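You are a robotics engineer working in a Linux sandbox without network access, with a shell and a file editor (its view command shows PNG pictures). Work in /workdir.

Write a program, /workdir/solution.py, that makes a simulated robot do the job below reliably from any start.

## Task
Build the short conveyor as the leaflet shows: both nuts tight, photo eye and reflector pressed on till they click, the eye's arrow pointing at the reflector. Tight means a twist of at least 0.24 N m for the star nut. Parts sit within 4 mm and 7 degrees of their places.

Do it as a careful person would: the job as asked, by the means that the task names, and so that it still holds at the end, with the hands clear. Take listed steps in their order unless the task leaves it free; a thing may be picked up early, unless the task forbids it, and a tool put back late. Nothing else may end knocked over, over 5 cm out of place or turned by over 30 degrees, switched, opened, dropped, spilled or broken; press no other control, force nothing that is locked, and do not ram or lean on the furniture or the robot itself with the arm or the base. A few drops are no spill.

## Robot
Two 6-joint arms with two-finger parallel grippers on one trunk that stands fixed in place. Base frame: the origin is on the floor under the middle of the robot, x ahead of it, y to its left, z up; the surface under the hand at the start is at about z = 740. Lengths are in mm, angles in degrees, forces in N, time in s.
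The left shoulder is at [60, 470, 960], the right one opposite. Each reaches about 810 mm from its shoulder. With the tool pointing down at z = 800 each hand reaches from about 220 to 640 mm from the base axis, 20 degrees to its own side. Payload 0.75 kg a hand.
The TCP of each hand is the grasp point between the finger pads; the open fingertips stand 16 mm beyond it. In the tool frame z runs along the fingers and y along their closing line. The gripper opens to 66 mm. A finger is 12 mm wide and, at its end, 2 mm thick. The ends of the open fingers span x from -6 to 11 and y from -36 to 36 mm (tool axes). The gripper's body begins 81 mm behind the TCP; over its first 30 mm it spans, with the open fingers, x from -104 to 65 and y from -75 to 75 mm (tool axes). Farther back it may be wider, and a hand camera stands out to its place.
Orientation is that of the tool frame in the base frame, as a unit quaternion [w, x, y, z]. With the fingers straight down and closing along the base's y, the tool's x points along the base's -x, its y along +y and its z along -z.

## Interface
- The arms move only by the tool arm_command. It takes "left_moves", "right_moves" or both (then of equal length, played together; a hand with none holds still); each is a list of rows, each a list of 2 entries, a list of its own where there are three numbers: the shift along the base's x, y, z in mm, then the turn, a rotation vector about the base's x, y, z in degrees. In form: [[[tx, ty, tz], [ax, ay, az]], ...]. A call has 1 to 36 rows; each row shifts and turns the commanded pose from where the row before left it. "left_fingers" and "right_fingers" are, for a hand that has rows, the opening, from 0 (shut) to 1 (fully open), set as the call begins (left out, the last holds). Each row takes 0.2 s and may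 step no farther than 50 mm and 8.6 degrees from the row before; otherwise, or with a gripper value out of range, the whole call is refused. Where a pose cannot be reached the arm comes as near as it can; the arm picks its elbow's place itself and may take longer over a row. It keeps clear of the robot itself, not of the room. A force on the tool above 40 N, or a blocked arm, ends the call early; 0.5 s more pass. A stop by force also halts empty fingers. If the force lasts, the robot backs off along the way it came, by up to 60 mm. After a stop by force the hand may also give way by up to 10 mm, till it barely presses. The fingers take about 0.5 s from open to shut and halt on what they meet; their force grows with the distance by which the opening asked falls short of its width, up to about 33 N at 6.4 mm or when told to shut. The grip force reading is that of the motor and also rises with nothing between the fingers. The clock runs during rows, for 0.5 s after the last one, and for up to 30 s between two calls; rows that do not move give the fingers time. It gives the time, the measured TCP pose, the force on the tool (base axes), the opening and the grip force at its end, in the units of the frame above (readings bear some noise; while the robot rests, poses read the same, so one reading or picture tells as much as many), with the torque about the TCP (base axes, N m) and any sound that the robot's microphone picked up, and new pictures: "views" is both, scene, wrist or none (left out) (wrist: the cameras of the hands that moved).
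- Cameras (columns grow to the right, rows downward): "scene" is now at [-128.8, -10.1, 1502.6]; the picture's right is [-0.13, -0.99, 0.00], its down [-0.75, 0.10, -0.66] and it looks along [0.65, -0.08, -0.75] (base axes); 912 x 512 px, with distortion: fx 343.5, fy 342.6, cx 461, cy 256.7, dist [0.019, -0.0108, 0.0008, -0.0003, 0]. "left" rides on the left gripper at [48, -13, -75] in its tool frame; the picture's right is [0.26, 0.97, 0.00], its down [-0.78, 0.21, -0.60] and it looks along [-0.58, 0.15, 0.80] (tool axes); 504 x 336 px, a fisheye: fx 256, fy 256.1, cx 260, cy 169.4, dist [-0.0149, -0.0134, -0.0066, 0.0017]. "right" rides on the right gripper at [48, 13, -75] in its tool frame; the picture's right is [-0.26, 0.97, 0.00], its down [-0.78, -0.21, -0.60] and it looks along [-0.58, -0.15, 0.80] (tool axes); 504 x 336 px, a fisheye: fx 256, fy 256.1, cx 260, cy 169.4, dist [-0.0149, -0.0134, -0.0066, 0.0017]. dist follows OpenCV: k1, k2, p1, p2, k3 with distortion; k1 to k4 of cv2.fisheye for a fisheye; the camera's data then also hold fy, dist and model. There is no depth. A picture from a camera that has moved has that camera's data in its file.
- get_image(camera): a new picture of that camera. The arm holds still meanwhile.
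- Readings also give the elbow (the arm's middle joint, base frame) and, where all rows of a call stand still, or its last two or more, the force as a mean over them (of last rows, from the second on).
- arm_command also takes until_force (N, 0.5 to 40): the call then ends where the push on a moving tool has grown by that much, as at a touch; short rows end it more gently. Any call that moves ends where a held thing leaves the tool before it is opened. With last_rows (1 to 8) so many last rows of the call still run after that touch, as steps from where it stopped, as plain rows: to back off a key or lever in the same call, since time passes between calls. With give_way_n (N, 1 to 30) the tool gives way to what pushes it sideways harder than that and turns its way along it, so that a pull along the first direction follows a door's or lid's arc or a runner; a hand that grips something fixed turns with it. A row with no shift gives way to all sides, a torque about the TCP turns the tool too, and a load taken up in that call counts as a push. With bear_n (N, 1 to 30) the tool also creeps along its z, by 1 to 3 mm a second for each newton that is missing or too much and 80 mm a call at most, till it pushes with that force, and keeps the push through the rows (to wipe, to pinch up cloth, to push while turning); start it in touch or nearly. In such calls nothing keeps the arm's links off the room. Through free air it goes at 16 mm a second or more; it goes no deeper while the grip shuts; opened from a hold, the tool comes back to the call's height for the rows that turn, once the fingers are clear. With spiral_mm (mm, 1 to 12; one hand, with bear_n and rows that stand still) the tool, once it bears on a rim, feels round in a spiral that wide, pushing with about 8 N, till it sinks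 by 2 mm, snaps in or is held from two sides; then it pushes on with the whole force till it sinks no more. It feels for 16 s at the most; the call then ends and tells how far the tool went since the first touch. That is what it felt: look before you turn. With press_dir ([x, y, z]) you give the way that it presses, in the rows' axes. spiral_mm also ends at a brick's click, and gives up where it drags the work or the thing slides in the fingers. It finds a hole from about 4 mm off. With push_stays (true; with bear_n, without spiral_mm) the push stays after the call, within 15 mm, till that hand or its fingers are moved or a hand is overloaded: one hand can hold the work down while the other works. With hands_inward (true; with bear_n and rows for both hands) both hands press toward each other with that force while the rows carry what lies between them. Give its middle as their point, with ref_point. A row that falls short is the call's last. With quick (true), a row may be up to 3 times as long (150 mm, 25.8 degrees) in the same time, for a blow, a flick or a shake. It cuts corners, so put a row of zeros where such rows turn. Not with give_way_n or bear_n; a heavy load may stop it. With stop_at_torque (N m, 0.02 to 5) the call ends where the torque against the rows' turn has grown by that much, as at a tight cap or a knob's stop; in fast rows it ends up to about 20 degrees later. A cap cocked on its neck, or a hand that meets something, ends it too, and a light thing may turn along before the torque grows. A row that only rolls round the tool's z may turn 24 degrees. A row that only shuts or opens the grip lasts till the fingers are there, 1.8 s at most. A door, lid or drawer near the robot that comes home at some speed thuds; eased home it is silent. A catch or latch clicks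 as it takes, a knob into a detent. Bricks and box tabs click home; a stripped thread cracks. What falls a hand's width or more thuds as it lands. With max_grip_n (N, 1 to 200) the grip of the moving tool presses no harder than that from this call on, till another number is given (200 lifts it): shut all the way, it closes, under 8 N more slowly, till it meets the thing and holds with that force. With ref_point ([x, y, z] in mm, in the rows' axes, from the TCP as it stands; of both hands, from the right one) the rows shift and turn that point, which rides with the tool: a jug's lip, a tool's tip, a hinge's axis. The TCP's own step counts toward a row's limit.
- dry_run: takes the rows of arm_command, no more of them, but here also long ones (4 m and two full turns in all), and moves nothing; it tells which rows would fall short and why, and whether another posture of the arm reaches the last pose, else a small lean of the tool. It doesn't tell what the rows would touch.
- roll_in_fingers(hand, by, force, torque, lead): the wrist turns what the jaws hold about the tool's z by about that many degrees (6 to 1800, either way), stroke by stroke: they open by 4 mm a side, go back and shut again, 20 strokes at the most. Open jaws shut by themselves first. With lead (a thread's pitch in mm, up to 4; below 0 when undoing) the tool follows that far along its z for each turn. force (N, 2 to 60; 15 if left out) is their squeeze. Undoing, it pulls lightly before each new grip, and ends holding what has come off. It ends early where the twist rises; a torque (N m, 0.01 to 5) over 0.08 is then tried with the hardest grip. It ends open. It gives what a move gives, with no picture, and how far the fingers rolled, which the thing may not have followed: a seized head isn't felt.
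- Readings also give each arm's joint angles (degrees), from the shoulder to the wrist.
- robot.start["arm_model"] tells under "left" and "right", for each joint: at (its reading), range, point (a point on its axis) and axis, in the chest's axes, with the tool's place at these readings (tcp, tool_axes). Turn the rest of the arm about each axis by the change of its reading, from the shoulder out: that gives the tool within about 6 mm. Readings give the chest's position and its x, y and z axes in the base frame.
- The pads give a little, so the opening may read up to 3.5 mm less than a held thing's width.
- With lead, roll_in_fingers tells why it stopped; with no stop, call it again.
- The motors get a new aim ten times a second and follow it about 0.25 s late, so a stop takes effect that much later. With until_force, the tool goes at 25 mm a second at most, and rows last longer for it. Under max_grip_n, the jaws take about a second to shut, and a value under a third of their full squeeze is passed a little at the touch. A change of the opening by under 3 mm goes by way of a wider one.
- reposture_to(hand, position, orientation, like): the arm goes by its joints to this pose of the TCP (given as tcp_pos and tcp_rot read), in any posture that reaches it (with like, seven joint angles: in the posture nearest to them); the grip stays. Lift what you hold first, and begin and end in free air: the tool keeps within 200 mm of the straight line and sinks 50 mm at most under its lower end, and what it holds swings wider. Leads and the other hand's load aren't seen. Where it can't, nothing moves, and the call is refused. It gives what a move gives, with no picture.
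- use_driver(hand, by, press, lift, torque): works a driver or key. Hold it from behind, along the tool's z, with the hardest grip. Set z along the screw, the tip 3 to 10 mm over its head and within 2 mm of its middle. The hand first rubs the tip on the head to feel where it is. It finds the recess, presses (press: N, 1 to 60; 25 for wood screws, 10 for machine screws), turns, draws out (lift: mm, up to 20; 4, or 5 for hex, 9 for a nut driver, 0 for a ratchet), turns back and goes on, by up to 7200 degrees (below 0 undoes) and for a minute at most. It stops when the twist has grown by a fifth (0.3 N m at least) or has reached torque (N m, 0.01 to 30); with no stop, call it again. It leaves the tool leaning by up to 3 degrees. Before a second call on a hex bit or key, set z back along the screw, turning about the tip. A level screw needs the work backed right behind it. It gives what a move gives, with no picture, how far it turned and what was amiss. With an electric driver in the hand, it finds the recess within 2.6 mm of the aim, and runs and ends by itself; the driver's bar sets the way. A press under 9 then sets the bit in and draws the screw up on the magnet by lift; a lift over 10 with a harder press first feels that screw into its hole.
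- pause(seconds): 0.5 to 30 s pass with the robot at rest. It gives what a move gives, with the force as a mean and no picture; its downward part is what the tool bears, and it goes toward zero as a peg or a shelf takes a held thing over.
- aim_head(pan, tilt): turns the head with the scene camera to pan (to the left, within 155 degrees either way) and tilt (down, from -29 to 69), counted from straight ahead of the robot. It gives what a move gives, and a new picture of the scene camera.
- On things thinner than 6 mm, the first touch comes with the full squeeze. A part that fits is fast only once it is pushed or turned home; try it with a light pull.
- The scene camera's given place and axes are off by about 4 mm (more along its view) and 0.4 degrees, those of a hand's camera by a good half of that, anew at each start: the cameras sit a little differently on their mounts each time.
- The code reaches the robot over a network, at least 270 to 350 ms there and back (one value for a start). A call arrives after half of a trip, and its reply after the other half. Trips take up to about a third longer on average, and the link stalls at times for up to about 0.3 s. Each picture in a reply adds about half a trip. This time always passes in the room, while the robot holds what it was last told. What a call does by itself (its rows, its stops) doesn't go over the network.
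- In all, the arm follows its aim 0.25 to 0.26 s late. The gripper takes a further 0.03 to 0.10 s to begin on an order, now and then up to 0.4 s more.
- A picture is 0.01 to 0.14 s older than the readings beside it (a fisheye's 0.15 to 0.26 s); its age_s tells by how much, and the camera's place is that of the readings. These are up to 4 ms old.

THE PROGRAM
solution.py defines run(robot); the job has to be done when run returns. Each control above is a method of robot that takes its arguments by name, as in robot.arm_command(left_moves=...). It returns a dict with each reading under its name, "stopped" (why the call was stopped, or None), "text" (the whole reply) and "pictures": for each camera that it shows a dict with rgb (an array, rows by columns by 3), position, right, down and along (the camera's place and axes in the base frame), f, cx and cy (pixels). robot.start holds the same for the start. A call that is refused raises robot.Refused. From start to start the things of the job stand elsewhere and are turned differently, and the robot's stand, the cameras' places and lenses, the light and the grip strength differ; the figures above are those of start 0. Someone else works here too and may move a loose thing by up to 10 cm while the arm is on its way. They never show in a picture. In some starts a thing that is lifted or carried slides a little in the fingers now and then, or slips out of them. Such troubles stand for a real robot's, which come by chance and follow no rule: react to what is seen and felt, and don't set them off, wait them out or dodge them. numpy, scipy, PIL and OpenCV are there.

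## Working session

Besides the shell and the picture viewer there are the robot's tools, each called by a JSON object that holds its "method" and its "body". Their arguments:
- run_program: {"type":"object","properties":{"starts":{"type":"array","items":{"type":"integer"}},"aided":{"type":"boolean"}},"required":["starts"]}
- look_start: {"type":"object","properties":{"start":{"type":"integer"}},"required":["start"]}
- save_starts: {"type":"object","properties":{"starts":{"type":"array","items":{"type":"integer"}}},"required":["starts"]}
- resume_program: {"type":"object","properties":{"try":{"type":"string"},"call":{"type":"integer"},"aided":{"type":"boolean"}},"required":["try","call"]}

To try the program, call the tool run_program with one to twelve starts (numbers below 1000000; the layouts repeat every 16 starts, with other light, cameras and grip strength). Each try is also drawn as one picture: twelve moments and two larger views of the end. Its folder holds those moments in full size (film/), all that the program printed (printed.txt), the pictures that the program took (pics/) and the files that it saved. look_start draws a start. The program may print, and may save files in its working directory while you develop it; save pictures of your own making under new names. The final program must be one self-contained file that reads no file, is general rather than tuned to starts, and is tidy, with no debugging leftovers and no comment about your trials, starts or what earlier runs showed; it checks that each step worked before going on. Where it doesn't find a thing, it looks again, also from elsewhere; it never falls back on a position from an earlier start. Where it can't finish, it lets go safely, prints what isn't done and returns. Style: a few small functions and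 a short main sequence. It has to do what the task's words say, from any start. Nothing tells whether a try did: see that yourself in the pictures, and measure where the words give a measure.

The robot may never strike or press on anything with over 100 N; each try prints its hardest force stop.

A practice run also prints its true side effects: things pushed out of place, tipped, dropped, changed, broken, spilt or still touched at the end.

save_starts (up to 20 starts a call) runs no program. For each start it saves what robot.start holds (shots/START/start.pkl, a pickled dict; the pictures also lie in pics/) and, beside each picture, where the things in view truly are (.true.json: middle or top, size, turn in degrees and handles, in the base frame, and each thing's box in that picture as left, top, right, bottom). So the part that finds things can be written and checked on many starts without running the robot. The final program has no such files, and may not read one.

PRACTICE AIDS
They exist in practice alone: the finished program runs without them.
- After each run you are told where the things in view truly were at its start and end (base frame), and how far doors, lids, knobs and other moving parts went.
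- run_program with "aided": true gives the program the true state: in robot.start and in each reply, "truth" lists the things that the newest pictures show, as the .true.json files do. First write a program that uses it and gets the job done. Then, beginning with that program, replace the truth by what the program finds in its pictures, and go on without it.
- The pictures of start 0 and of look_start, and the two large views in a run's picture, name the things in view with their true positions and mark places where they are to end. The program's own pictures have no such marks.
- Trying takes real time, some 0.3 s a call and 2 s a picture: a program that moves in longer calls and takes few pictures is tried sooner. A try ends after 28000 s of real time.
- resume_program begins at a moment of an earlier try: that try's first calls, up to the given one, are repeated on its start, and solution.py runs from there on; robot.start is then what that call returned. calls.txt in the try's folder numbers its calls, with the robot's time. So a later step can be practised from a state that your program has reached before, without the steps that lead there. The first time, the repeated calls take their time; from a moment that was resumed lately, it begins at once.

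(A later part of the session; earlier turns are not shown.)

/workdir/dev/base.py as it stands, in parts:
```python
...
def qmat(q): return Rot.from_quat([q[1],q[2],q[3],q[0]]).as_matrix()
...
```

{"method": "run_program", "body": {"starts": [0], "aided": true}}

```text
start 0: the program ran to its end; ended at 90 s after 58 calls; force stops 0; side effects: none; picture: runs/004_start0/film.png
truly, at the start (base frame, mm): conveyor frame middle [544.0, -78.0, 782.0], turned -88.0 degrees; plain roller middle [366.0, 273.0, 769.0], turned -3.0 degrees; plain roller middle [526.0, 264.0, 769.0], turned -3.0 degrees; plain roller middle [606.0, 259.0, 769.0], turned -3.0 degrees; brake roller middle [446.0, 268.0, 769.0], turned -3.0 degrees; end stop middle [562.0, -453.0, 770.0], turned 79.0 degrees; guide bar middle [297.0, -46.0, 753.0], turned -89.0 degrees; guide bar middle [349.0, -111.0, 753.0], turned 90.0 degrees; star nut middle [473.0, -308.0, 750.0], turned -145.0 degrees; star nut middle [553.0, -305.0, 750.0], turned -129.0 degrees; photo eye middle [307.0, -379.0, 759.0], turned 30.0 degrees; reflector middle [318.0, -445.0, 762.0], turned 81.0 degrees; roller cradle middle [486.0, 266.0, 746.0], turned -93.0 degrees
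truly, at the end (base frame, mm): conveyor frame middle [496.0, -95.0, 782.0], turned -91.0 degrees; plain roller middle [366.0, 273.0, 769.0], turned -3.0 degrees; plain roller middle [526.0, 264.0, 769.0], turned -3.0 degrees; plain roller middle [606.0, 259.0, 769.0], turned -3.0 degrees; brake roller middle [446.0, 268.0, 769.0], turned -3.0 degrees; end stop middle [562.0, -453.0, 770.0], turned 79.0 degrees; guide bar middle [297.0, -46.0, 753.0], turned -89.0 degrees; guide bar middle [349.0, -111.0, 753.0], turned 90.0 degrees; star nut middle [473.0, -308.0, 750.0], turned -145.0 degrees; star nut middle [553.0, -305.0, 750.0], turned -129.0 degrees; photo eye middle [307.0, -379.0, 759.0], turned 30.0 degrees; reflector middle [318.0, -445.0, 762.0], turned 81.0 degrees; leaflet middle [826.0, -162.0, 873.0], turned -97.0 degrees; roller cradle middle [486.0, 266.0, 746.0], turned -93.0 degrees
0.0, 80.6, -2.0, 57.4, 132.2] stop=None
[{'name': 'conveyor frame', 'centre': [525.0, -87.0, 782.0], 'size': [350.0, 232.0, 84.0], 'yaw': -90.0, 'tilt': 0, 'foot_top_z': [740.0, 824.0]}]
go right t=72.5 pos[ 432.9 -149.4  788.9] d[16.9 -9.4  3.9] drot[-0.94 -1.64 -2.81] F[27.7, 12.1, 0.5] M[0.0, 0.29, -0.43] w=21.0 g=33.0 J[41.4, 39.9, 0.0, 83.1, -2.2, 56.5, 133.3] stop=None
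[{'name': 'conveyor frame', 'centre': [516.0, -89.0, 782.0], 'size': [350.0, 232.0, 84.0], 'yaw': -90.0, 'tilt': 0, 'foot_top_z': [740.0, 824.0]}]
go right t=74.7 pos[ 425.8 -149.3  789.4] d[ 5.8 -9.3 -5.6] drot[-1.7  -0.27 -2.65] F[5.3, -1.4, -5.7] M[0.27, -0.02, -0.45] w=20.7 g=32.7 J[41.8, 39.8, 0.0, 83.1, -1.6, 58.0, 133.4] stop=None
[{'name': 'conveyor frame', 'centre': [510.0, -91.0, 782.0], 'size': [350.0, 232.0, 84.0], 'yaw': -91.0, 'tilt': 0, 'foot_top_z': [740.0, 824.0]}]
go right t=76.9 pos[ 420.2 -149.7  789.9] d[  0.2  -9.7 -15.1] drot[-2.45  0.93 -2.65] F[10.6, 4.3, -12.6] M[0.28, -0.05, -0.49] w=20.7 g=32.7 J[42.1, 39.8, 0.0, 83.1, -1.3, 59.3, 133.3] stop=None
[{'name': 'conveyor frame', 'centre': [504.0, -92.0, 782.0], 'size': [350.0, 232.0, 84.0], 'yaw': -92.0, 'tilt': 0, 'foot_top_z': [740.0, 824.0]}]
go right t=79.1 pos[ 415.3 -150.9  790.6] d[ -4.7 -10.9 -24.4] drot[-3.19  1.81 -2.4 ] F[5.8, 1.5, -17.8] M[0.23, -0.03, -0.48] w=20.4 g=33.4 J[42.3, 39.8, 0.0, 83.0, -1.1, 60.7, 133.3] stop=None
[{'name': 'conveyor frame', 'centre': [499.0, -94.0, 782.0], 'size': [350.0, 232.0, 84.0], 'yaw': -92.0, 'tilt': 0, 'foot_top_z': [740.0, 824.0]}]
go right t=81.4 pos[ 412.2 -153.2  791.7] d[ -7.8 -13.2 -33.3] drot[-3.94  2.69 -2.4 ] F[7.8, 3.0, -22.9] M[0.18, 0.0, -0.49] w=20.2 g=33.1 J[42.4, 39.7, 0.0, 83.0, -1.1, 62.0, 133.3] stop=None
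[{'name': 'conveyor frame', 'centre': [496.0, -96.0, 782.0], 'size': [350.0, 232.0, 84.0], 'yaw': -91.0, 'tilt': 0, 'foot_top_z': [740.0, 825.0]}]
go right t=85.6 pos[ 412.6 -150.4  788. ] d[ -7.4 -10.4   3. ] drot[-2.87  1.65 -2.  ] F[-8.4, -8.8, 14.4] M[-0.54, 0.69, -0.4] w=20.7 g=33.4 J[42.6, 39.6, 0.0, 84.0, -1.0, 59.6, 133.0] stop=None
go right t=87.8 pos[ 418.1 -143.4  786.8] d[-1.9 -3.4  1.8] drot[-1.38 -0.11 -0.54] F[0.2, -0.4, 3.6] M[-0.11, 0.28, -0.09] w=66.1 g=0.1 J[42.8, 39.7, 0.0, 83.9, -1.2, 57.2, 131.9] stop=None
go right t=89.9 pos[ 414.5 -144.2  882.7] d[ -5.5  -4.2 -17.3] drot[-2.94  1.41 -0.46] F[-1.6, -1.4, -9.1] M[0.17, -0.25, -0.04] w=66.1 g=0.1 J[43.1, 31.9, 0.0, 77.8, -1.2, 73.3, 131.9] stop=None
real 107.00821280479431
```

{"method": "save_starts", "body": {"starts": [16,30,32,46,17,33]}}

```text
shots/16: start.pkl, pics/000_scene.true.json, pics/000_right.true.json, pics/000_left.true.json
shots/30: start.pkl, pics/000_scene.true.json, pics/000_right.true.json, pics/000_left.true.json
shots/32: start.pkl, pics/000_scene.true.json, pics/000_right.true.json, pics/000_left.true.json
shots/46: start.pkl, pics/000_scene.true.json, pics/000_right.true.json, pics/000_left.true.json
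shots/17: start.pkl, pics/000_scene.true.json, pics/000_right.true.json, pics/000_left.true.json
shots/33: start.pkl, pics/000_scene.true.json, pics/000_right.true.json, pics/000_left.true.json
```

```bash
cd /workdir; cut -c1-200 runs/004_start0/printed.txt; python3 -c "
import json,pickle
for i in (0,16,32,1,17,33,14,30,46):
    t=json.load(open(f'shots/{i}/pics/000_scene.true.json'))['things']
    s=pickle.load(open(f'shots/{i}/start.pkl','rb'))
    print('START',i, 'cam',s['pictures']['scene']['position'],s['head pan, tilt'],'f',s['pictures']['scene']['f'],s['pictures']['left']['f'],s['pictures']['right']['f'],'chest',s['chest position'],'L',s['left_tcp_pos'],'R',s['right_tcp_pos'])
    print('   '+' | '.join(f\"{x['name'][:9]} {x['centre'][0]:.0f},{x['centre'][1]:.0f},{x['centre'][2]:.0f} y{x['yaw']:.0f}\" for x in t))
"; python3 -c "
import pkgutil; print(sorted(m.name for m in pkgutil.iter_modules() if 'site-packages' in str(m.module_finder)))"
```

```text
go left t=3.3 pos[ 303.   450.3 1052.8] d[3.  0.3 2.8] drot[-0.57  0.34 -0.11] F[11.0, -1.8, 3.3] M[0.02, -0.34, 0.08] w=66.0 g=0.0 J[4.1, -21.6, 0.0, 113.2, 0.6, 88.7, 4.0] stop=None
go right t=7.5 pos[ 398.2 -246.9  957. ] d[-1.8  3.1  7. ] drot[-1.04 -0.75  0.27] F[1.5, 2.7, 5.8] M[-0.09, 0.33, 0.0] w=65.7 g=0.0 J[34.0, 11.3, 0.0, 95.3, -1.2, 73.3, 122.0] stop=None
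[398.0, -247.2, 956.5]
[398.0, -247.4, 956.1]
[397.9, -247.6, 955.6]
[397.6, -247.9, 955.1]
[1, 0, 0]2 right t=15.9 pos[ 398.4 -249.3  954.5] d[-3.6  0.7  4.5] drot[-1.21 -0.43 -0.06] F[-7.9, -5.1, -1.2] M[0.11, -0.02, -0.03] w=65.7 g=0.0 J[33.7, 11.5, 0.0, 95.5, -1.2, 73.2, 122.0] stop=None
[1, 0, 0]2 right t=16.9 pos[ 399.2 -249.9  953.6] d[-4.8  0.1  3.6] drot[-1.13 -0.34 -0.06] F[-8.9, -4.8, 0.0] M[0.09, 0.01, -0.08] w=65.7 g=0.1 J[33.6, 11.7, 0.0, 95.5, -1.2, 73.2, 121.9] stop=None
[1, 0, 0]2 right t=18.0 pos[ 401.3 -251.1  952.9] d[-4.7 -1.1  2.9] drot[-1.29 -0.35 -0.06] F[-13.7, -7.5, -4.4] M[0.26, -0.22, -0.03] w=65.7 g=0.2 J[33.3, 11.9, 0.0, 95.2, -1.2, 73.3, 121.6] stop=Non
[1, 0, 0]2 right t=19.0 pos[ 403.1 -250.9  952.7] d[-4.9 -0.9  2.7] drot[-1.29 -0.18 -0.06] F[-13.9, -6.9, -3.2] M[0.21, -0.22, -0.04] w=65.7 g=0.0 J[33.1, 12.3, 0.0, 94.8, -1.2, 73.4, 121.5] stop=Non
[1, 0, 0]2 right t=20.0 pos[ 405.2 -251.3  952.2] d[-4.8 -1.3  2.2] drot[-1.29 -0.18 -0.06] F[-13.7, -7.3, -4.1] M[0.25, -0.23, -0.03] w=65.7 g=0.0 J[32.9, 12.6, 0.0, 94.4, -1.2, 73.5, 121.3] stop=Non
[1, 0, 0]2 right t=21.0 pos[ 407.7 -250.2  952. ] d[-4.3 -0.2  2. ] drot[-1.29 -0.18 -0.06] F[-13.6, -7.3, -3.5] M[0.2, -0.18, -0.02] w=65.7 g=0.1 J[32.9, 13.1, 0.0, 93.8, -1.2, 73.6, 121.3] stop=None
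[1, 0, 0]-2 right t=22.1 pos[ 407.8 -250.3  952.2] d[-2.2 -0.3  2.2] drot[-1.29 -0.18 -0.06] F[-3.0, -1.2, -0.9] M[0.2, -0.14, -0.05] w=65.7 g=0.0 J[32.8, 13.1, 0.0, 93.8, -1.2, 73.7, 121.2] stop=None
[1, 0, 0]-2 right t=23.1 pos[ 407.8 -250.3  952.1] d[-0.2 -0.3  2.1] drot[-1.29 -0.18 -0.06] F[4.5, 1.8, 3.3] M[-0.05, 0.24, 0.02] w=65.7 g=0.1 J[32.8, 13.1, 0.0, 93.8, -1.2, 73.7, 121.2] stop=None
[1, 0, 0]-2 right t=24.1 pos[ 406.9 -250.3  951.3] d[ 0.9 -0.3  1.3] drot[-1.38 -0.11 -0.06] F[7.6, 3.8, 5.1] M[-0.04, 0.22, 0.05] w=65.7 g=0.1 J[32.9, 13.1, 0.0, 93.9, -1.2, 73.6, 121.3] stop=None
[1, 0, 0]-2 right t=25.2 pos[ 404.6 -250.1  949.7] d[ 0.6 -0.1 -0.3] drot[-1.54  0.05 -0.06] F[8.5, 5.1, 4.7] M[-0.08, 0.31, 0.02] w=65.7 g=0.1 J[33.1, 13.1, 0.0, 94.3, -1.2, 73.6, 121.5] stop=None
[1, 0, 0]-2 right t=26.2 pos[ 402.2 -250.9  947.1] d[ 0.2 -0.9 -2.9] drot[-1.87  0.53 -0.06] F[12.4, 7.4, 1.8] M[-0.13, 0.3, 0.04] w=65.7 g=0.0 J[33.2, 13.0, 0.0, 94.9, -1.2, 73.5, 121.6] stop=None
[1, 0, 0]-2 right t=27.2 pos[ 399.9 -250.6  944.9] d[-0.1 -0.6 -5.1] drot[-1.96  0.61 -0.06] F[13.2, 7.0, 1.0] M[-0.12, 0.25, 0.01] w=65.7 g=0.0 J[33.4, 13.0, 0.0, 95.3, -1.2, 73.3, 121.8] stop=None
[0, 1, 0]2 right t=28.3 pos[ 399.3 -249.   945. ] d[-0.7 -1.  -5. ] drot[-1.96  0.61 -0.06] F[7.4, 4.1, 0.4] M[-0.11, 0.28, 0.03] w=65.7 g=0.1 J[33.7, 13.0, 0.0, 95.3, -1.3, 73.3, 122.1] stop=None
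[0, 1, 0]2 right t=29.3 pos[ 398.1 -247.8  945.1] d[-1.9 -1.8 -4.9] drot[-1.96  0.61 -0.06] F[5.0, 2.1, -1.9] M[0.09, 0.01, 0.0] w=65.7 g=0.1 J[33.9, 13.0, 0.0, 95.4, -1.3, 73.2, 122.3] stop=None
[0, 1, 0]2 right t=30.3 pos[ 397.2 -246.3  945. ] d[-2.8 -2.3 -5. ] drot[-1.87  0.53 -0.06] F[-1.9, -3.0, -5.2] M[0.17, -0.19, 0.03] w=65.7 g=0.1 J[34.2, 12.9, 0.0, 95.3, -1.3, 73.3, 122.6] stop=None
[0, 1, 0]2 right t=31.4 pos[ 397.1 -243.3  947.2] d[-2.9 -1.3 -2.8] drot[-1.71  0.38 -0.06] F[-8.2, -6.5, -4.8] M[0.21, -0.2, 0.02] w=65.7 g=0.0 J[34.5, 12.9, 0.0, 95.0, -1.3, 73.3, 122.9] stop=None
[0, 1, 0]2 right t=32.4 pos[ 397.1 -242.6  947.4] d[-2.9 -2.6 -2.6] drot[-1.71  0.21 -0.06] F[-8.1, -6.8, -5.2] M[0.19, -0.19, 0.0] w=65.7 g=0.0 J[34.6, 12.9, 0.0, 94.9, -1.3, 73.3, 123.0] stop=None
[0, 1, 0]2 right t=33.4 pos[ 397.  -240.3  949. ] d[-3.  -2.3 -1. ] drot[-1.62  0.13 -0.06] F[-9.8, -7.4, -4.7] M[0.21, -0.19, 0.02] w=65.7 g=0.0 J[34.9, 12.9, 0.0, 94.6, -1.3, 73.5, 123.3] stop=None
[0, 1, 0]-2 right t=34.5 pos[ 397.3 -240.2  949.3] d[-2.7 -0.2 -0.7] drot[-1.54  0.05 -0.06] F[-7.5, -4.2, -2.2] M[0.1, -0.08, -0.04] w=65.7 g=0.1 J[34.9, 12.9, 0.0, 94.5, -1.3, 73.5, 123.3] stop=None
[0, 1, 0]-2 right t=35.5 pos[ 398.  -241.   949.4] d[-2.   1.  -0.6] drot[-1.54  0.05 -0.06] F[2.2, 2.1, 0.2] M[-0.03, 0.09, -0.06] w=65.7 g=0.0 J[34.7, 12.9, 0.0, 94.5, -1.3, 73.5, 123.1] stop=None
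[0, 1, 0]-2 right t=36.5 pos[ 398.2 -242.3  949. ] d[-1.8  1.7 -1. ] drot[-1.62  0.13 -0.06] F[8.5, 6.7, 4.6] M[-0.12, 0.28, -0.06] w=65.7 g=0.1 J[34.6, 12.9, 0.0, 94.6, -1.3, 73.5, 123.0] stop=None
[0, 1, 0]-2 right t=37.6 pos[ 398.4 -244.4  947.5] d[-1.6  1.6 -2.5] drot[-1.71  0.21 -0.06] F[9.5, 8.0, 3.2] M[-0.12, 0.28, -0.06] w=65.7 g=0.1 J[34.3, 12.9, 0.0, 94.9, -1.3, 73.3, 122.7] stop=None
[0, 1, 0]-2 right t=38.6 pos[ 399.  -247.3  946.3] d[-1.   0.7 -3.7] drot[-1.79  0.45 -0.06] F[12.6, 9.2, 1.4] M[-0.06, 0.08, 0.0] w=65.7 g=0.0 J[33.9, 12.9, 0.0, 95.1, -1.3, 73.3, 122.3] stop=None
[0, 1, 0]-2 right t=39.6 pos[ 398.7 -249.3  945. ] d[-1.3  0.7 -5. ] drot[-2.04  0.69 -0.06] F[12.9, 9.6, 0.4] M[0.02, 0.05, -0.07] w=65.7 g=0.1 J[33.7, 12.9, 0.0, 95.4, -1.3, 73.3, 122.1] stop=None
[0, 0, 1]2 right t=40.7 pos[ 398.8 -249.8  945. ] d[-1.2  0.2 -7. ] drot[-2.04  0.69 -0.06] F[7.9, 6.6, -3.2] M[0.18, -0.2, -0.01] w=65.7 g=0.2 J[33.6, 12.9, 0.0, 95.5, -1.3, 73.3, 122.0] stop=None
[0, 0, 1]2 right t=41.7 pos[ 397.6 -250.6  945.3] d[-2.4 -0.6 -8.7] drot[-2.21  1.01 -0.06] F[4.9, 3.1, -4.5] M[0.2, -0.21, -0.02] w=65.7 g=0.0 J[33.6, 12.9, 0.0, 95.5, -1.3, 73.7, 122.0] stop=None
[0, 0, 1]2 right t=42.8 pos[ 396.7 -251.4  946.1] d[-3.3 -1.4 -9.9] drot[-2.37  1.17 -0.06] F[2.4, 2.3, -7.7] M[0.2, -0.22, -0.01] w=65.7 g=0.0 J[33.6, 12.8, 0.0, 95.4, -1.3, 74.1, 122.0] stop=None
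[0, 0, 1]2 right t=43.8 pos[ 395.9 -251.6  946.9] d[ -4.1  -1.6 -11.1] drot[-2.46  1.42 -0.06] F[-0.9, -0.7, -8.6] M[0.2, -0.25, -0.07] w=65.7 g=0.0 J[33.6, 12.7, 0.0, 95.4, -1.3, 74.4, 122.0] stop=No
[0, 0, 1]2 right t=44.8 pos[ 395.9 -251.8  948.6] d[ -4.1  -1.8 -11.4] drot[-2.45  1.25 -0.06] F[0.1, 0.8, -8.6] M[0.17, -0.27, -0.03] w=65.7 g=0.2 J[33.6, 12.5, 0.0, 95.3, -1.3, 74.6, 122.0] stop=Non
[0, 0, 1]2 right t=45.8 pos[ 396.4 -251.6  950.1] d[ -3.6  -1.6 -11.9] drot[-2.45  1.25 -0.06] F[-1.3, -0.7, -7.7] M[0.2, -0.23, 0.02] w=65.7 g=0.1 J[33.6, 12.5, 0.0, 95.0, -1.3, 74.9, 122.0] stop=Non
[0, 0, 1]-2 right t=46.9 pos[ 396.2 -251.7  950.7] d[-3.8 -1.7 -9.3] drot[-2.29  1.26  0.03] F[-2.0, 0.4, -7.3] M[0.1, -0.09, -0.04] w=65.7 g=0.1 J[33.6, 12.5, 0.0, 95.0, -1.3, 74.9, 122.0] stop=None
[0, 0, 1]-2 right t=47.9 pos[ 396.4 -251.6  951.1] d[-3.6 -1.6 -6.9] drot[-2.29  1.26 -0.06] F[0.7, 0.1, -3.6] M[-0.12, 0.25, -0.01] w=65.7 g=0.1 J[33.6, 12.4, 0.0, 94.9, -1.3, 74.9, 122.0] stop=None
[0, 0, 1]-2 right t=48.9 pos[ 397.5 -250.9  951.3] d[-2.5 -0.9 -4.7] drot[-2.12  0.94 -0.13] F[2.7, 2.3, -2.7] M[-0.15, 0.26, -0.04] w=65.7 g=0.1 J[33.6, 12.4, 0.0, 94.9, -1.3, 74.7, 122.0] stop=None
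[0, 0, 1]-2 right t=50.0 pos[ 398.8 -250.2  951.4] d[-1.2 -0.2 -2.6] drot[-1.87  0.53 -0.06] F[8.8, 7.0, 1.6] M[-0.14, 0.28, -0.08] w=65.7 g=0.1 J[33.6, 12.4, 0.0, 94.9, -1.3, 74.2, 122.0] stop=None
[0, 0, 1]-2 right t=51.0 pos[ 399.3 -249.9  950.4] d[-0.7  0.1 -1.6] drot[-1.71  0.21 -0.06] F[10.4, 7.4, 3.2] M[-0.12, 0.28, -0.05] w=65.7 g=0.0 J[33.6, 12.4, 0.0, 95.1, -1.3, 73.6, 122.0] stop=None
[0, 0, 1]-2 right t=52.0 pos[ 399.  -250.2  948.4] d[-1.  -0.2 -1.6] drot[-1.71  0.21 -0.06] F[9.5, 6.3, 3.3] M[-0.16, 0.26, -0.01] w=65.7 g=0.0 J[33.6, 12.4, 0.0, 95.6, -1.3, 73.1, 122.0] stop=None
real 42.77299189567566
go right t=54.3 pos[ 461.9 -143.4  879.6] d[-4.1 -3.4 -0.4] drot[-1.62 -0.19 -0.06] F[-17.0, -15.3, -1.1] M[0.22, -0.2, 0.04] w=65.7 g=0.1 J[39.6, 38.0, 0.0, 67.5, -1.3, 75.3, 127.9] stop=None
go right t=56.1 pos[ 464.5 -140.2  834.4] d[-1.5 -0.2  4.4] drot[-1.21 -0.59 -0.06] F[4.2, 2.2, 4.7] M[-0.15, 0.25, 0.0] w=65.7 g=0.0 J[39.7, 41.7, 0.0, 69.9, -1.3, 68.7, 128.2] stop=None
go right t=58.5 pos[ 465.3 -139.1  790.7] d[-0.7  0.9  5.7] drot[-1.13 -0.51 -0.06] F[3.1, 2.5, 4.5] M[-0.09, 0.3, 0.0] w=65.7 g=0.1 J[39.7, 45.8, 0.0, 71.1, -1.3, 63.4, 128.2] stop=None
go right t=61.3 pos[ 463.9 -139.3  789.1] d[-2.1  0.7  4.1] drot[-0.89 -0.1  -0.38] F[-3.2, -1.5, 5.4] M[-0.01, 0.08, -0.15] w=20.2 g=32.8 J[39.6, 45.8, 0.0, 71.4, -0.8, 63.2, 128.4] stop=None
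go right t=63.6 pos[ 463.6 -139.8  788.8] d[7.6 0.2 3.8] drot[-0.47 -1.14 -1.03] F[25.8, 18.9, 3.6] M[-0.28, 0.58, -0.18] w=20.7 g=33.5 J[39.7, 45.1, 0.0, 73.0, -1.2, 61.3, 129.4] stop=None
[{'name': 'conveyor frame', 'centre': [545.0, -78.0, 782.0], 'size': [350.0, 232.0, 84.0], 'yaw': -88.0, 'tilt': 0, 'foot_top_z': [740.0, 824.0]}]
go right t=65.9 pos[ 456.9 -143.2  788.6] d[10.9 -3.2  3.6] drot[-0.38 -1.71 -1.68] F[30.4, 19.0, 0.9] M[-0.33, 0.61, -0.26] w=20.7 g=32.5 J[40.0, 43.5, 0.0, 76.1, -1.6, 59.3, 130.4] stop=None
[{'name': 'conveyor frame', 'centre': [539.0, -81.0, 782.0], 'size': [350.0, 232.0, 84.0], 'yaw': -89.0, 'tilt': 0, 'foot_top_z': [740.0, 824.0]}]
go right t=68.1 pos[ 450.4 -145.3  788.8] d[14.4 -5.3  3.8] drot[-0.62 -1.63 -2.  ] F[30.9, 17.5, 0.5] M[-0.25, 0.63, -0.31] w=20.8 g=33.0 J[40.3, 42.4, 0.0, 78.2, -1.8, 58.5, 131.2] stop=None
[{'name': 'conveyor frame', 'centre': [532.0, -84.0, 782.0], 'size': [350.0, 232.0, 84.0], 'yaw': -89.0, 'tilt': 0, 'foot_top_z': [740.0, 824.0]}]
go right t=70.3 pos[ 442.4 -147.8  788.7] d[16.4 -7.8  3.7] drot[-0.86 -1.72 -2.32] F[29.0, 14.8, 0.8] M[-0.17, 0.46, -0.37] w=20.8 g=33.3 J[40.8, 41.2, 0.0, 80.6, -2.0, 57.4, 132.2] stop=None
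[{'name': 'conveyor frame', 'centre': [525.0, -87.0, 782.0], 'size': [350.0, 232.0, 84.0], 'yaw': -90.0, 'tilt': 0, 'foot_top_z': [740.0, 824.0]}]
go right t=72.5 pos[ 432.9 -149.4  788.9] d[16.9 -9.4  3.9] drot[-0.94 -1.64 -2.81] F[27.7, 12.1, 0.5] M[0.0, 0.29, -0.43] w=21.0 g=33.0 J[41.4, 39.9, 0.0, 83.1, -2.2, 56.5, 133.3] stop=None
[{'name': 'conveyor frame', 'centre': [516.0, -89.0, 782.0], 'size': [350.0, 232.0, 84.0], 'yaw': -90.0, 'tilt': 0, 'foot_top_z': [740.0, 824.0]}]
go right t=74.7 pos[ 425.8 -149.3  789.4] d[ 5.8 -9.3 -5.6] drot[-1.7  -0.27 -2.65] F[5.3, -1.4, -5.7] M[0.27, -0.02, -0.45] w=20.7 g=32.7 J[41.8, 39.8, 0.0, 83.1, -1.6, 58.0, 133.4] stop=None
[{'name': 'conveyor frame', 'centre': [510.0, -91.0, 782.0], 'size': [350.0, 232.0, 84.0], 'yaw': -91.0, 'tilt': 0, 'foot_top_z': [740.0, 824.0]}]
go right t=76.9 pos[ 420.2 -149.7  789.9] d[  0.2  -9.7 -15.1] drot[-2.45  0.93 -2.65] F[10.6, 4.3, -12.6] M[0.28, -0.05, -0.49] w=20.7 g=32.7 J[42.1, 39.8, 0.0, 83.1, -1.3, 59.3, 133.3] stop=None
[{'name': 'conveyor frame', 'centre': [504.0, -92.0, 782.0], 'size': [350.0, 232.0, 84.0], 'yaw': -92.0, 'tilt': 0, 'foot_top_z': [740.0, 824.0]}]
go right t=79.1 pos[ 415.3 -150.9  790.6] d[ -4.7 -10.9 -24.4] drot[-3.19  1.81 -2.4 ] F[5.8, 1.5, -17.8] M[0.23, -0.03, -0.48] w=20.4 g=33.4 J[42.3, 39.8, 0.0, 83.0, -1.1, 60.7, 133.3] stop=None
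[{'name': 'conveyor frame', 'centre': [499.0, -94.0, 782.0], 'size': [350.0, 232.0, 84.0], 'yaw': -92.0, 'tilt': 0, 'foot_top_z': [740.0, 824.0]}]
go right t=81.4 pos[ 412.2 -153.2  791.7] d[ -7.8 -13.2 -33.3] drot[-3.94  2.69 -2.4 ] F[7.8, 3.0, -22.9] M[0.18, 0.0, -0.49] w=20.2 g=33.1 J[42.4, 39.7, 0.0, 83.0, -1.1, 62.0, 133.3] stop=None
[{'name': 'conveyor frame', 'centre': [496.0, -96.0, 782.0], 'size': [350.0, 232.0, 84.0], 'yaw': -91.0, 'tilt': 0, 'foot_top_z': [740.0, 825.0]}]
go right t=85.6 pos[ 412.6 -150.4  788. ] d[ -7.4 -10.4   3. ] drot[-2.87  1.65 -2.  ] F[-8.4, -8.8, 14.4] M[-0.54, 0.69, -0.4] w=20.7 g=33.4 J[42.6, 39.6, 0.0, 84.0, -1.0, 59.6, 133.0] stop=None
go right t=87.8 pos[ 418.1 -143.4  786.8] d[-1.9 -3.4  1.8] drot[-1.38 -0.11 -0.54] F[0.2, -0.4, 3.6] M[-0.11, 0.28, -0.09] w=66.1 g=0.1 J[42.8, 39.7, 0.0, 83.9, -1.2, 57.2, 131.9] stop=None
go right t=89.9 pos[ 414.5 -144.2  882.7] d[ -5.5  -4.2 -17.3] drot[-2.94  1.41 -0.46] F[-1.6, -1.4, -9.1] M[0.17, -0.25, -0.04] w=66.1 g=0.1 J[43.1, 31.9, 0.0, 77.8, -1.2, 73.3, 131.9] stop=None
real 107.00821280479431
START 0 cam [-128.8  -10.1 1502.6] [-7.3, 49.0] f 343.5 256.0 256.0 chest [0.1, -0.0, 959.9] L [344.2, 83.7, 1021.7] R [365.2, -203.5, 1022.3]
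   conveyor  544,-78,782 y-88 | plain rol 366,273,769 y-3 | plain rol 526,264,769 y-3 | plain rol 606,259,769 y-3 | brake rol 446,268,769 y-3 | end stop 562,-453,770 y79 | guide bar 297,-46,753 y-89 | guide bar 349,-111,753 y90 | star nut 473,-308,750 y-145 | star nut 553,-305,750 y-129 | photo eye 307,-379,759 y30 | reflector 318,-445,762 y81 | roller cr 486,266,746 y-93
START 16 cam [-124.    10.3 1510.7] [7.1, 43.2] f 332.4 256.0 256.0 chest [-0.2, -0.0, 960.0] L [326.2, 138.5, 1001.6] R [313.6, -164.4, 1074.3]
   conveyor  544,-78,782 y-88 | plain rol 367,273,769 y-3 | plain rol 526,263,769 y-3 | plain rol 606,259,769 y-3 | brake rol 446,268,769 y-3 | end stop 562,-453,770 y79 | guide bar 297,-46,753 y-89 | guide bar 349,-112,753 y90 | star nut 473,-308,750 y-145 | star nut 553,-306,750 y-129 | photo eye 306,-379,759 y30 | reflector 318,-445,762 y81 | roller cr 486,266,746 y-93
START 32 cam [-138.1   -5.2 1488.9] [-4.3, 58.9] f 400.2 256.0 256.0 chest [0.0, -0.2, 960.0] L [396.5, 132.3, 971.8] R [317.2, -156.9, 1048.7]
   conveyor  544,-78,782 y-88 | plain rol 367,273,769 y-3 | plain rol 526,263,769 y-3 | plain rol 606,259,769 y-3 | brake rol 446,268,769 y-3 | end stop 562,-453,770 y79 | guide bar 297,-46,753 y-89 | guide bar 349,-112,753 y90 | star nut 473,-308,750 y-145 | star nut 553,-306,750 y-129 | photo eye 306,-379,759 y30 | reflector 318,-445,762 y81 | roller cr 486,266,746 y-93
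START 1 cam [-141.4   18.6 1489.5] [15.8, 59.2] f 376.6 256.0 256.0 chest [0.0, 0.1, 960.2] L [372.1, 190.6, 1006.4] R [283.3, -60.7, 1054.5]
   conveyor  512,47,782 y-88 | plain rol 425,383,769 y4 | plain rol 584,396,769 y4 | plain rol 664,402,769 y4 | brake rol 504,390,769 y4 | end stop 653,-296,770 y148 | guide bar 302,69,753 y-88 | guide bar 351,14,753 y-88 | star nut 436,-217,750 y-5 | star nut 525,-202,750 y-173 | photo eye 304,-257,759 y-46 | reflector 418,-281,762 y-67 | roller cr 544,393,746 y-86
START 17 cam [-138.1   -9.  1490.8] [-7.4, 58.0] f 400.4 256.0 256.0 chest [0.2, -0.0, 959.9] L [373.1, 253.1, 1009.4] R [347.6, -62.5, 971.5]
   conveyor  512,47,782 y-88 | plain rol 425,383,769 y4 | plain rol 584,396,769 y4 | plain rol 664,402,769 y4 | brake rol 504,390,769 y4 | end stop 653,-296,770 y148 | guide bar 302,69,753 y-88 | guide bar 351,14,753 y-88 | star nut 436,-217,750 y-5 | star nut 525,-202,750 y-173 | photo eye 304,-257,759 y-46 | reflector 418,-281,762 y-67 | roller cr 544,393,746 y-86
START 33 cam [-135.9   10.4 1493.4] [8.4, 55.9] f 373.0 256.0 256.0 chest [-0.1, -0.0, 959.9] L [309.8, 172.1, 1066.9] R [341.8, -91.0, 1016.7]
   conveyor  512,47,782 y-88 | plain rol 424,384,769 y4 | plain rol 584,396,769 y4 | plain rol 664,402,769 y4 | brake rol 504,390,769 y4 | end stop 653,-296,770 y148 | guide bar 302,69,753 y-88 | guide bar 351,14,753 y-88 | star nut 436,-217,750 y-5 | star nut 525,-202,750 y-173 | photo eye 304,-257,759 y-46 | reflector 419,-281,762 y-67
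START 14 cam [-129.4  -10.5 1502. ] [-7.7, 49.4] f 400.7 256.0 256.0 chest [0.1, 0.1, 960.1] L [344.6, 81.7, 999.1] R [265.6, -116.0, 1085.2]
   conveyor  624,-51,782 y88 | plain rol 472,258,769 y11 | plain rol 629,289,769 y11 | plain rol 708,305,769 y11 | brake rol 551,273,769 y11 | end stop 790,-355,770 y62 | guide bar 412,-62,753 y-84 | guide bar 467,-76,753 y-90 | star nut 514,-311,750 y-115 | star nut 572,-349,750 y81 | photo eye 451,-297,759 y-116 | reflector 496,-492,762 y-144 | roller cr 590,281,746 y-79
START 30 cam [-130.   -13.4 1501.7] [-9.8, 49.6] f 360.6 256.0 256.0 chest [0.1, -0.2, 960.1] L [333.2, 120.7, 1005.8] R [322.8, -145.7, 1046.7]
   conveyor  624,-51,782 y88 | plain rol 472,258,769 y11 | plain rol 629,289,769 y11 | plain rol 708,305,769 y11 | brake rol 551,273,769 y11 | end stop 790,-355,770 y62 | guide bar 412,-62,753 y-84 | guide bar 467,-76,753 y-90 | star nut 514,-311,750 y-115 | star nut 572,-349,750 y81 | photo eye 451,-297,759 y-116 | reflector 496,-492,762 y-144 | roller cr 590,281,746 y-79
START 46 cam [-127.3    2.8 1504. ] [2.0, 47.9] f 352.5 256.0 256.0 chest [-0.1, -0.1, 959.9] L [343.3, 87.7, 972.3] R [378.8, -241.9, 1052.9]
   conveyor  624,-51,782 y88 | plain rol 472,258,769 y11 | plain rol 629,289,769 y11 | plain rol 708,305,769 y11 | brake rol 551,273,769 y11 | end stop 790,-355,770 y62 | guide bar 412,-62,753 y-84 | guide bar 467,-76,753 y-90 | star nut 514,-311,750 y-115 | star nut 572,-349,750 y81 | photo eye 451,-297,759 y-116 | reflector 496,-492,762 y-144 | roller cr 590,281,746 y-79
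['OpenGL', 'PIL', 'absl', 'etils', 'fsspec', 'glfw', 'importlib_resources', 'mujoco', 'numpy', 'scipy', 'typing_extensions', 'zipp']
```

View /workdir/runs/004_start0/film.png

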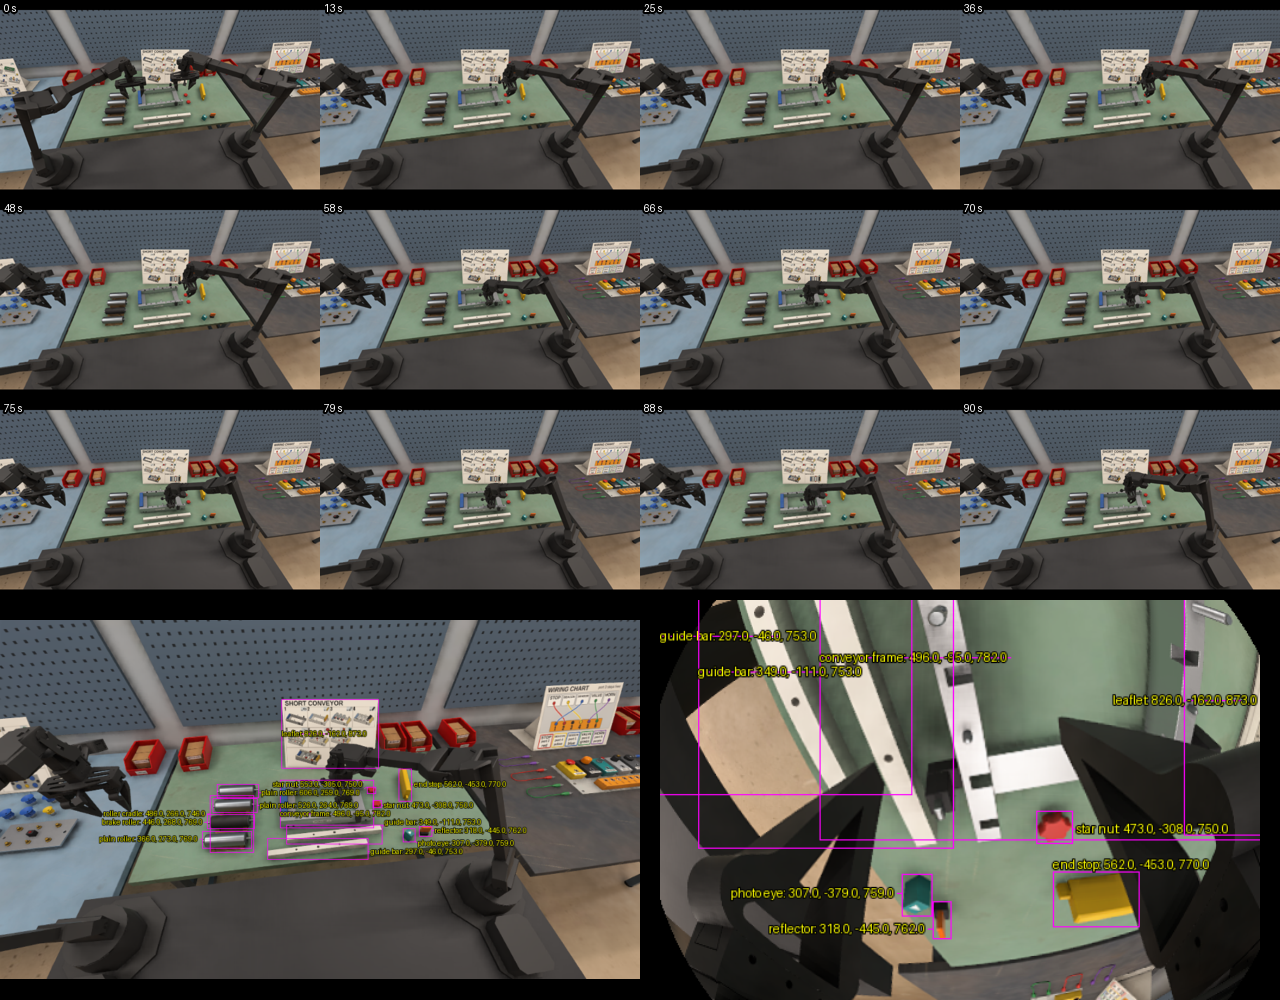

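```bash
cd /workdir; python3 -c "
import pickle
for i in (0,1,2,3,16,32):
    s=pickle.load(open(f'shots/{i}/start.pkl','rb'))
    for c in ('left','right','scene'):
        p=s['pictures'][c]; print(i,c,p['f'],p['fy'],p['cx'],p['cy'],p['dist'])
    import numpy as np,sys
    sys.path.insert(0,'dev')
    from base import *
    for h in ('left','right'):
        p=s['pictures'][h]; R=qmat(s[h+'_tcp_rot']); print('   ',R.T@(p['position']-s[h+'_tcp_pos']),(R.T@np.array([p['right'],p['down'],p['along']]).T).T.ravel())
"
cat > dev/cam.py <<'EOF'
import numpy as np, cv2, json
from base import *
def T(R=np.eye(3),p=(0,0,0)):
    M=np.eye(4); M[:3,:3]=R; M[:3,3]=p; return M
def inv(M): return T(M[:3,:3].T,-M[:3,:3].T@M[:3,3])
def app(M,P): return np.asarray(P,float)@M[:3,:3].T+M[:3,3]
def campose(p): return T(Rot.from_matrix(np.array([p['right'],p['down'],p['along']]).T).as_matrix(),p['position'])
def project(p,P):
    d=p['dist']; x,y,z=P[...,0],P[...,1],P[...,2]
    if p['model']=='fisheye':
        r=np.hypot(x,y)+1e-9; t=np.arctan2(r,z); t2=t*t
        s=t*(1+t2*(d[0]+t2*(d[1]+t2*(d[2]+t2*d[3]))))/r; u,v=x*s,y*s
    else:
        x=x/z;y=y/z;r2=x*x+y*y; k=1+r2*(d[0]+r2*(d[1]+r2*d[4]))
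        u=x*k+2*d[2]*x*y+d[3]*(r2+2*x*x); v=y*k+d[2]*(r2+2*y*y)+2*d[3]*x*y
    return np.stack([p['f']*u+p['cx'],p['fy']*v+p['cy']],-1)
def rays(p,uv):
    uv=np.asarray(uv,float); sh=uv.shape[:-1]; d=np.array(p['dist'],float)
    K=np.array([[p['f'],0,p['cx']],[0,p['fy'],p['cy']],[0,0,1]])
    if p['model']=='fisheye':
        x=(uv[...,0]-p['cx'])/p['f']; y=(uv[...,1]-p['cy'])/p['fy']; r=np.hypot(x,y)+1e-9; t=r.copy()
        for _ in range(8):
            t2=t*t; t=r/(1+t2*(d[0]+t2*(d[1]+t2*(d[2]+t2*d[3]))))
        return np.stack([x/r*np.sin(t),y/r*np.sin(t),np.cos(t)],-1)
    q=cv2.undistortPoints(uv.reshape(-1,1,2),K,d).reshape(*sh,2)
    q=np.concatenate([q,np.ones(sh+(1,))],-1); return q/np.linalg.norm(q,axis=-1,keepdims=True)
def loadpic(path):
    p=json.load(open(path[:-4]+'.json')); p['rgb']=cv2.imread(path)[:,:,::-1].copy(); return p
def zoom(p,x0,y0,x1,y1,s,out):
    im=cv2.resize(p['rgb'][y0:y1,x0:x1,::-1],None,fx=s,fy=s,interpolation=cv2.INTER_CUBIC)
    for x in range(x0-x0%20+20,x1,20):
        X=int((x-x0+.5)*s); cv2.line(im,(X,0),(X,8),(0,255,255),1); cv2.putText(im,str(x),(X-12,20),0,.4,(0,255,255),1)
    for y in range(y0-y0%20+20,y1,20):
        Y=int((y-y0+.5)*s); cv2.line(im,(0,Y),(8,Y),(0,255,255),1); cv2.putText(im,str(y),(10,Y+4),0,.4,(0,255,255),1)
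    cv2.imwrite(out,im)
EOF
cd dev; python3 -c "
from cam import *
p=loadpic('../runs/003_start0/pics/012_right.png'); zoom(p,0,0,504,336,3,'/tmp/a.png')
"
```

```text
0 left 256.0 256.1 260.0 169.4 [-0.0149 -0.0134 -0.0066  0.0017]
0 right 256.0 256.1 260.0 169.4 [-0.0149 -0.0134 -0.0066  0.0017]
0 scene 343.5 342.6 461.0 256.7 [ 0.019  -0.0108  0.0008 -0.0003  0.    ]
    [ 47.22 -12.6  -74.19] [ 0.26  0.97  0.   -0.77  0.21 -0.6  -0.58  0.15  0.8 ]
    [ 48.21  12.54 -75.5 ] [-0.26  0.97 -0.   -0.77 -0.21 -0.6  -0.58 -0.15  0.8 ]
1 left 256.0 256.1 260.0 169.4 [-0.01 -0.01 -0.01  0.  ]
1 right 256.0 256.1 260.0 169.4 [-0.01 -0.01 -0.01  0.  ]
1 scene 376.6 375.5 461.0 256.7 [ 0.02 -0.01  0.   -0.    0.  ]
    [ 47.25 -13.21 -74.23] [ 0.26  0.97 -0.   -0.78  0.21 -0.6  -0.57  0.15  0.8 ]
    [ 48.92  13.55 -74.95] [-0.26  0.97  0.   -0.78 -0.2  -0.6  -0.58 -0.15  0.8 ]
2 left 256.0 256.1 260.0 169.4 [-0.01 -0.01 -0.01  0.  ]
2 right 256.0 256.1 260.0 169.4 [-0.01 -0.01 -0.01  0.  ]
2 scene 381.4 380.4 461.0 256.7 [ 0.02 -0.01  0.   -0.    0.  ]
    [ 47.72 -13.05 -74.45] [ 0.26  0.97 -0.   -0.78  0.21 -0.6  -0.58  0.15  0.8 ]
    [ 47.45  13.23 -75.6 ] [-0.26  0.97  0.   -0.78 -0.2  -0.6  -0.58 -0.15  0.8 ]
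3 left 256.0 256.1 260.0 169.4 [-0.01 -0.01 -0.01  0.  ]
3 right 256.0 256.1 260.0 169.4 [-0.01 -0.01 -0.01  0.  ]
3 scene 332.1 331.2 461.0 256.7 [ 0.02 -0.01  0.   -0.    0.  ]
    [ 48.25 -12.25 -74.54] [ 0.26  0.97 -0.   -0.78  0.2  -0.6  -0.58  0.15  0.8 ]
    [ 47.23  12.54 -75.29] [-0.26  0.97 -0.   -0.78 -0.21 -0.6  -0.58 -0.15  0.8 ]
16 left 256.0 256.1 260.0 169.4 [-0.01 -0.01 -0.01  0.  ]
16 right 256.0 256.1 260.0 169.4 [-0.01 -0.01 -0.01  0.  ]
16 scene 332.4 331.5 461.0 256.7 [ 0.02 -0.01  0.   -0.    0.  ]
    [ 47.85 -13.36 -74.35] [ 0.26  0.97 -0.   -0.78  0.21 -0.6  -0.58  0.15  0.8 ]
    [ 47.58  13.59 -75.63] [-0.26  0.97 -0.   -0.78 -0.21 -0.6  -0.58 -0.15  0.8 ]
32 left 256.0 256.1 260.0 169.4 [-0.01 -0.01 -0.01  0.  ]
32 right 256.0 256.1 260.0 169.4 [-0.01 -0.01 -0.01  0.  ]
32 scene 400.2 399.1 461.0 256.7 [ 0.02 -0.01  0.   -0.    0.  ]
    [ 48.17 -12.15 -74.24] [ 0.25  0.97 -0.   -0.78  0.2  -0.6  -0.58  0.15  0.8 ]
    [ 46.78  12.59 -75.73] [-0.26  0.97  0.   -0.78 -0.21 -0.59 -0.57 -0.15  0.8 ]
```

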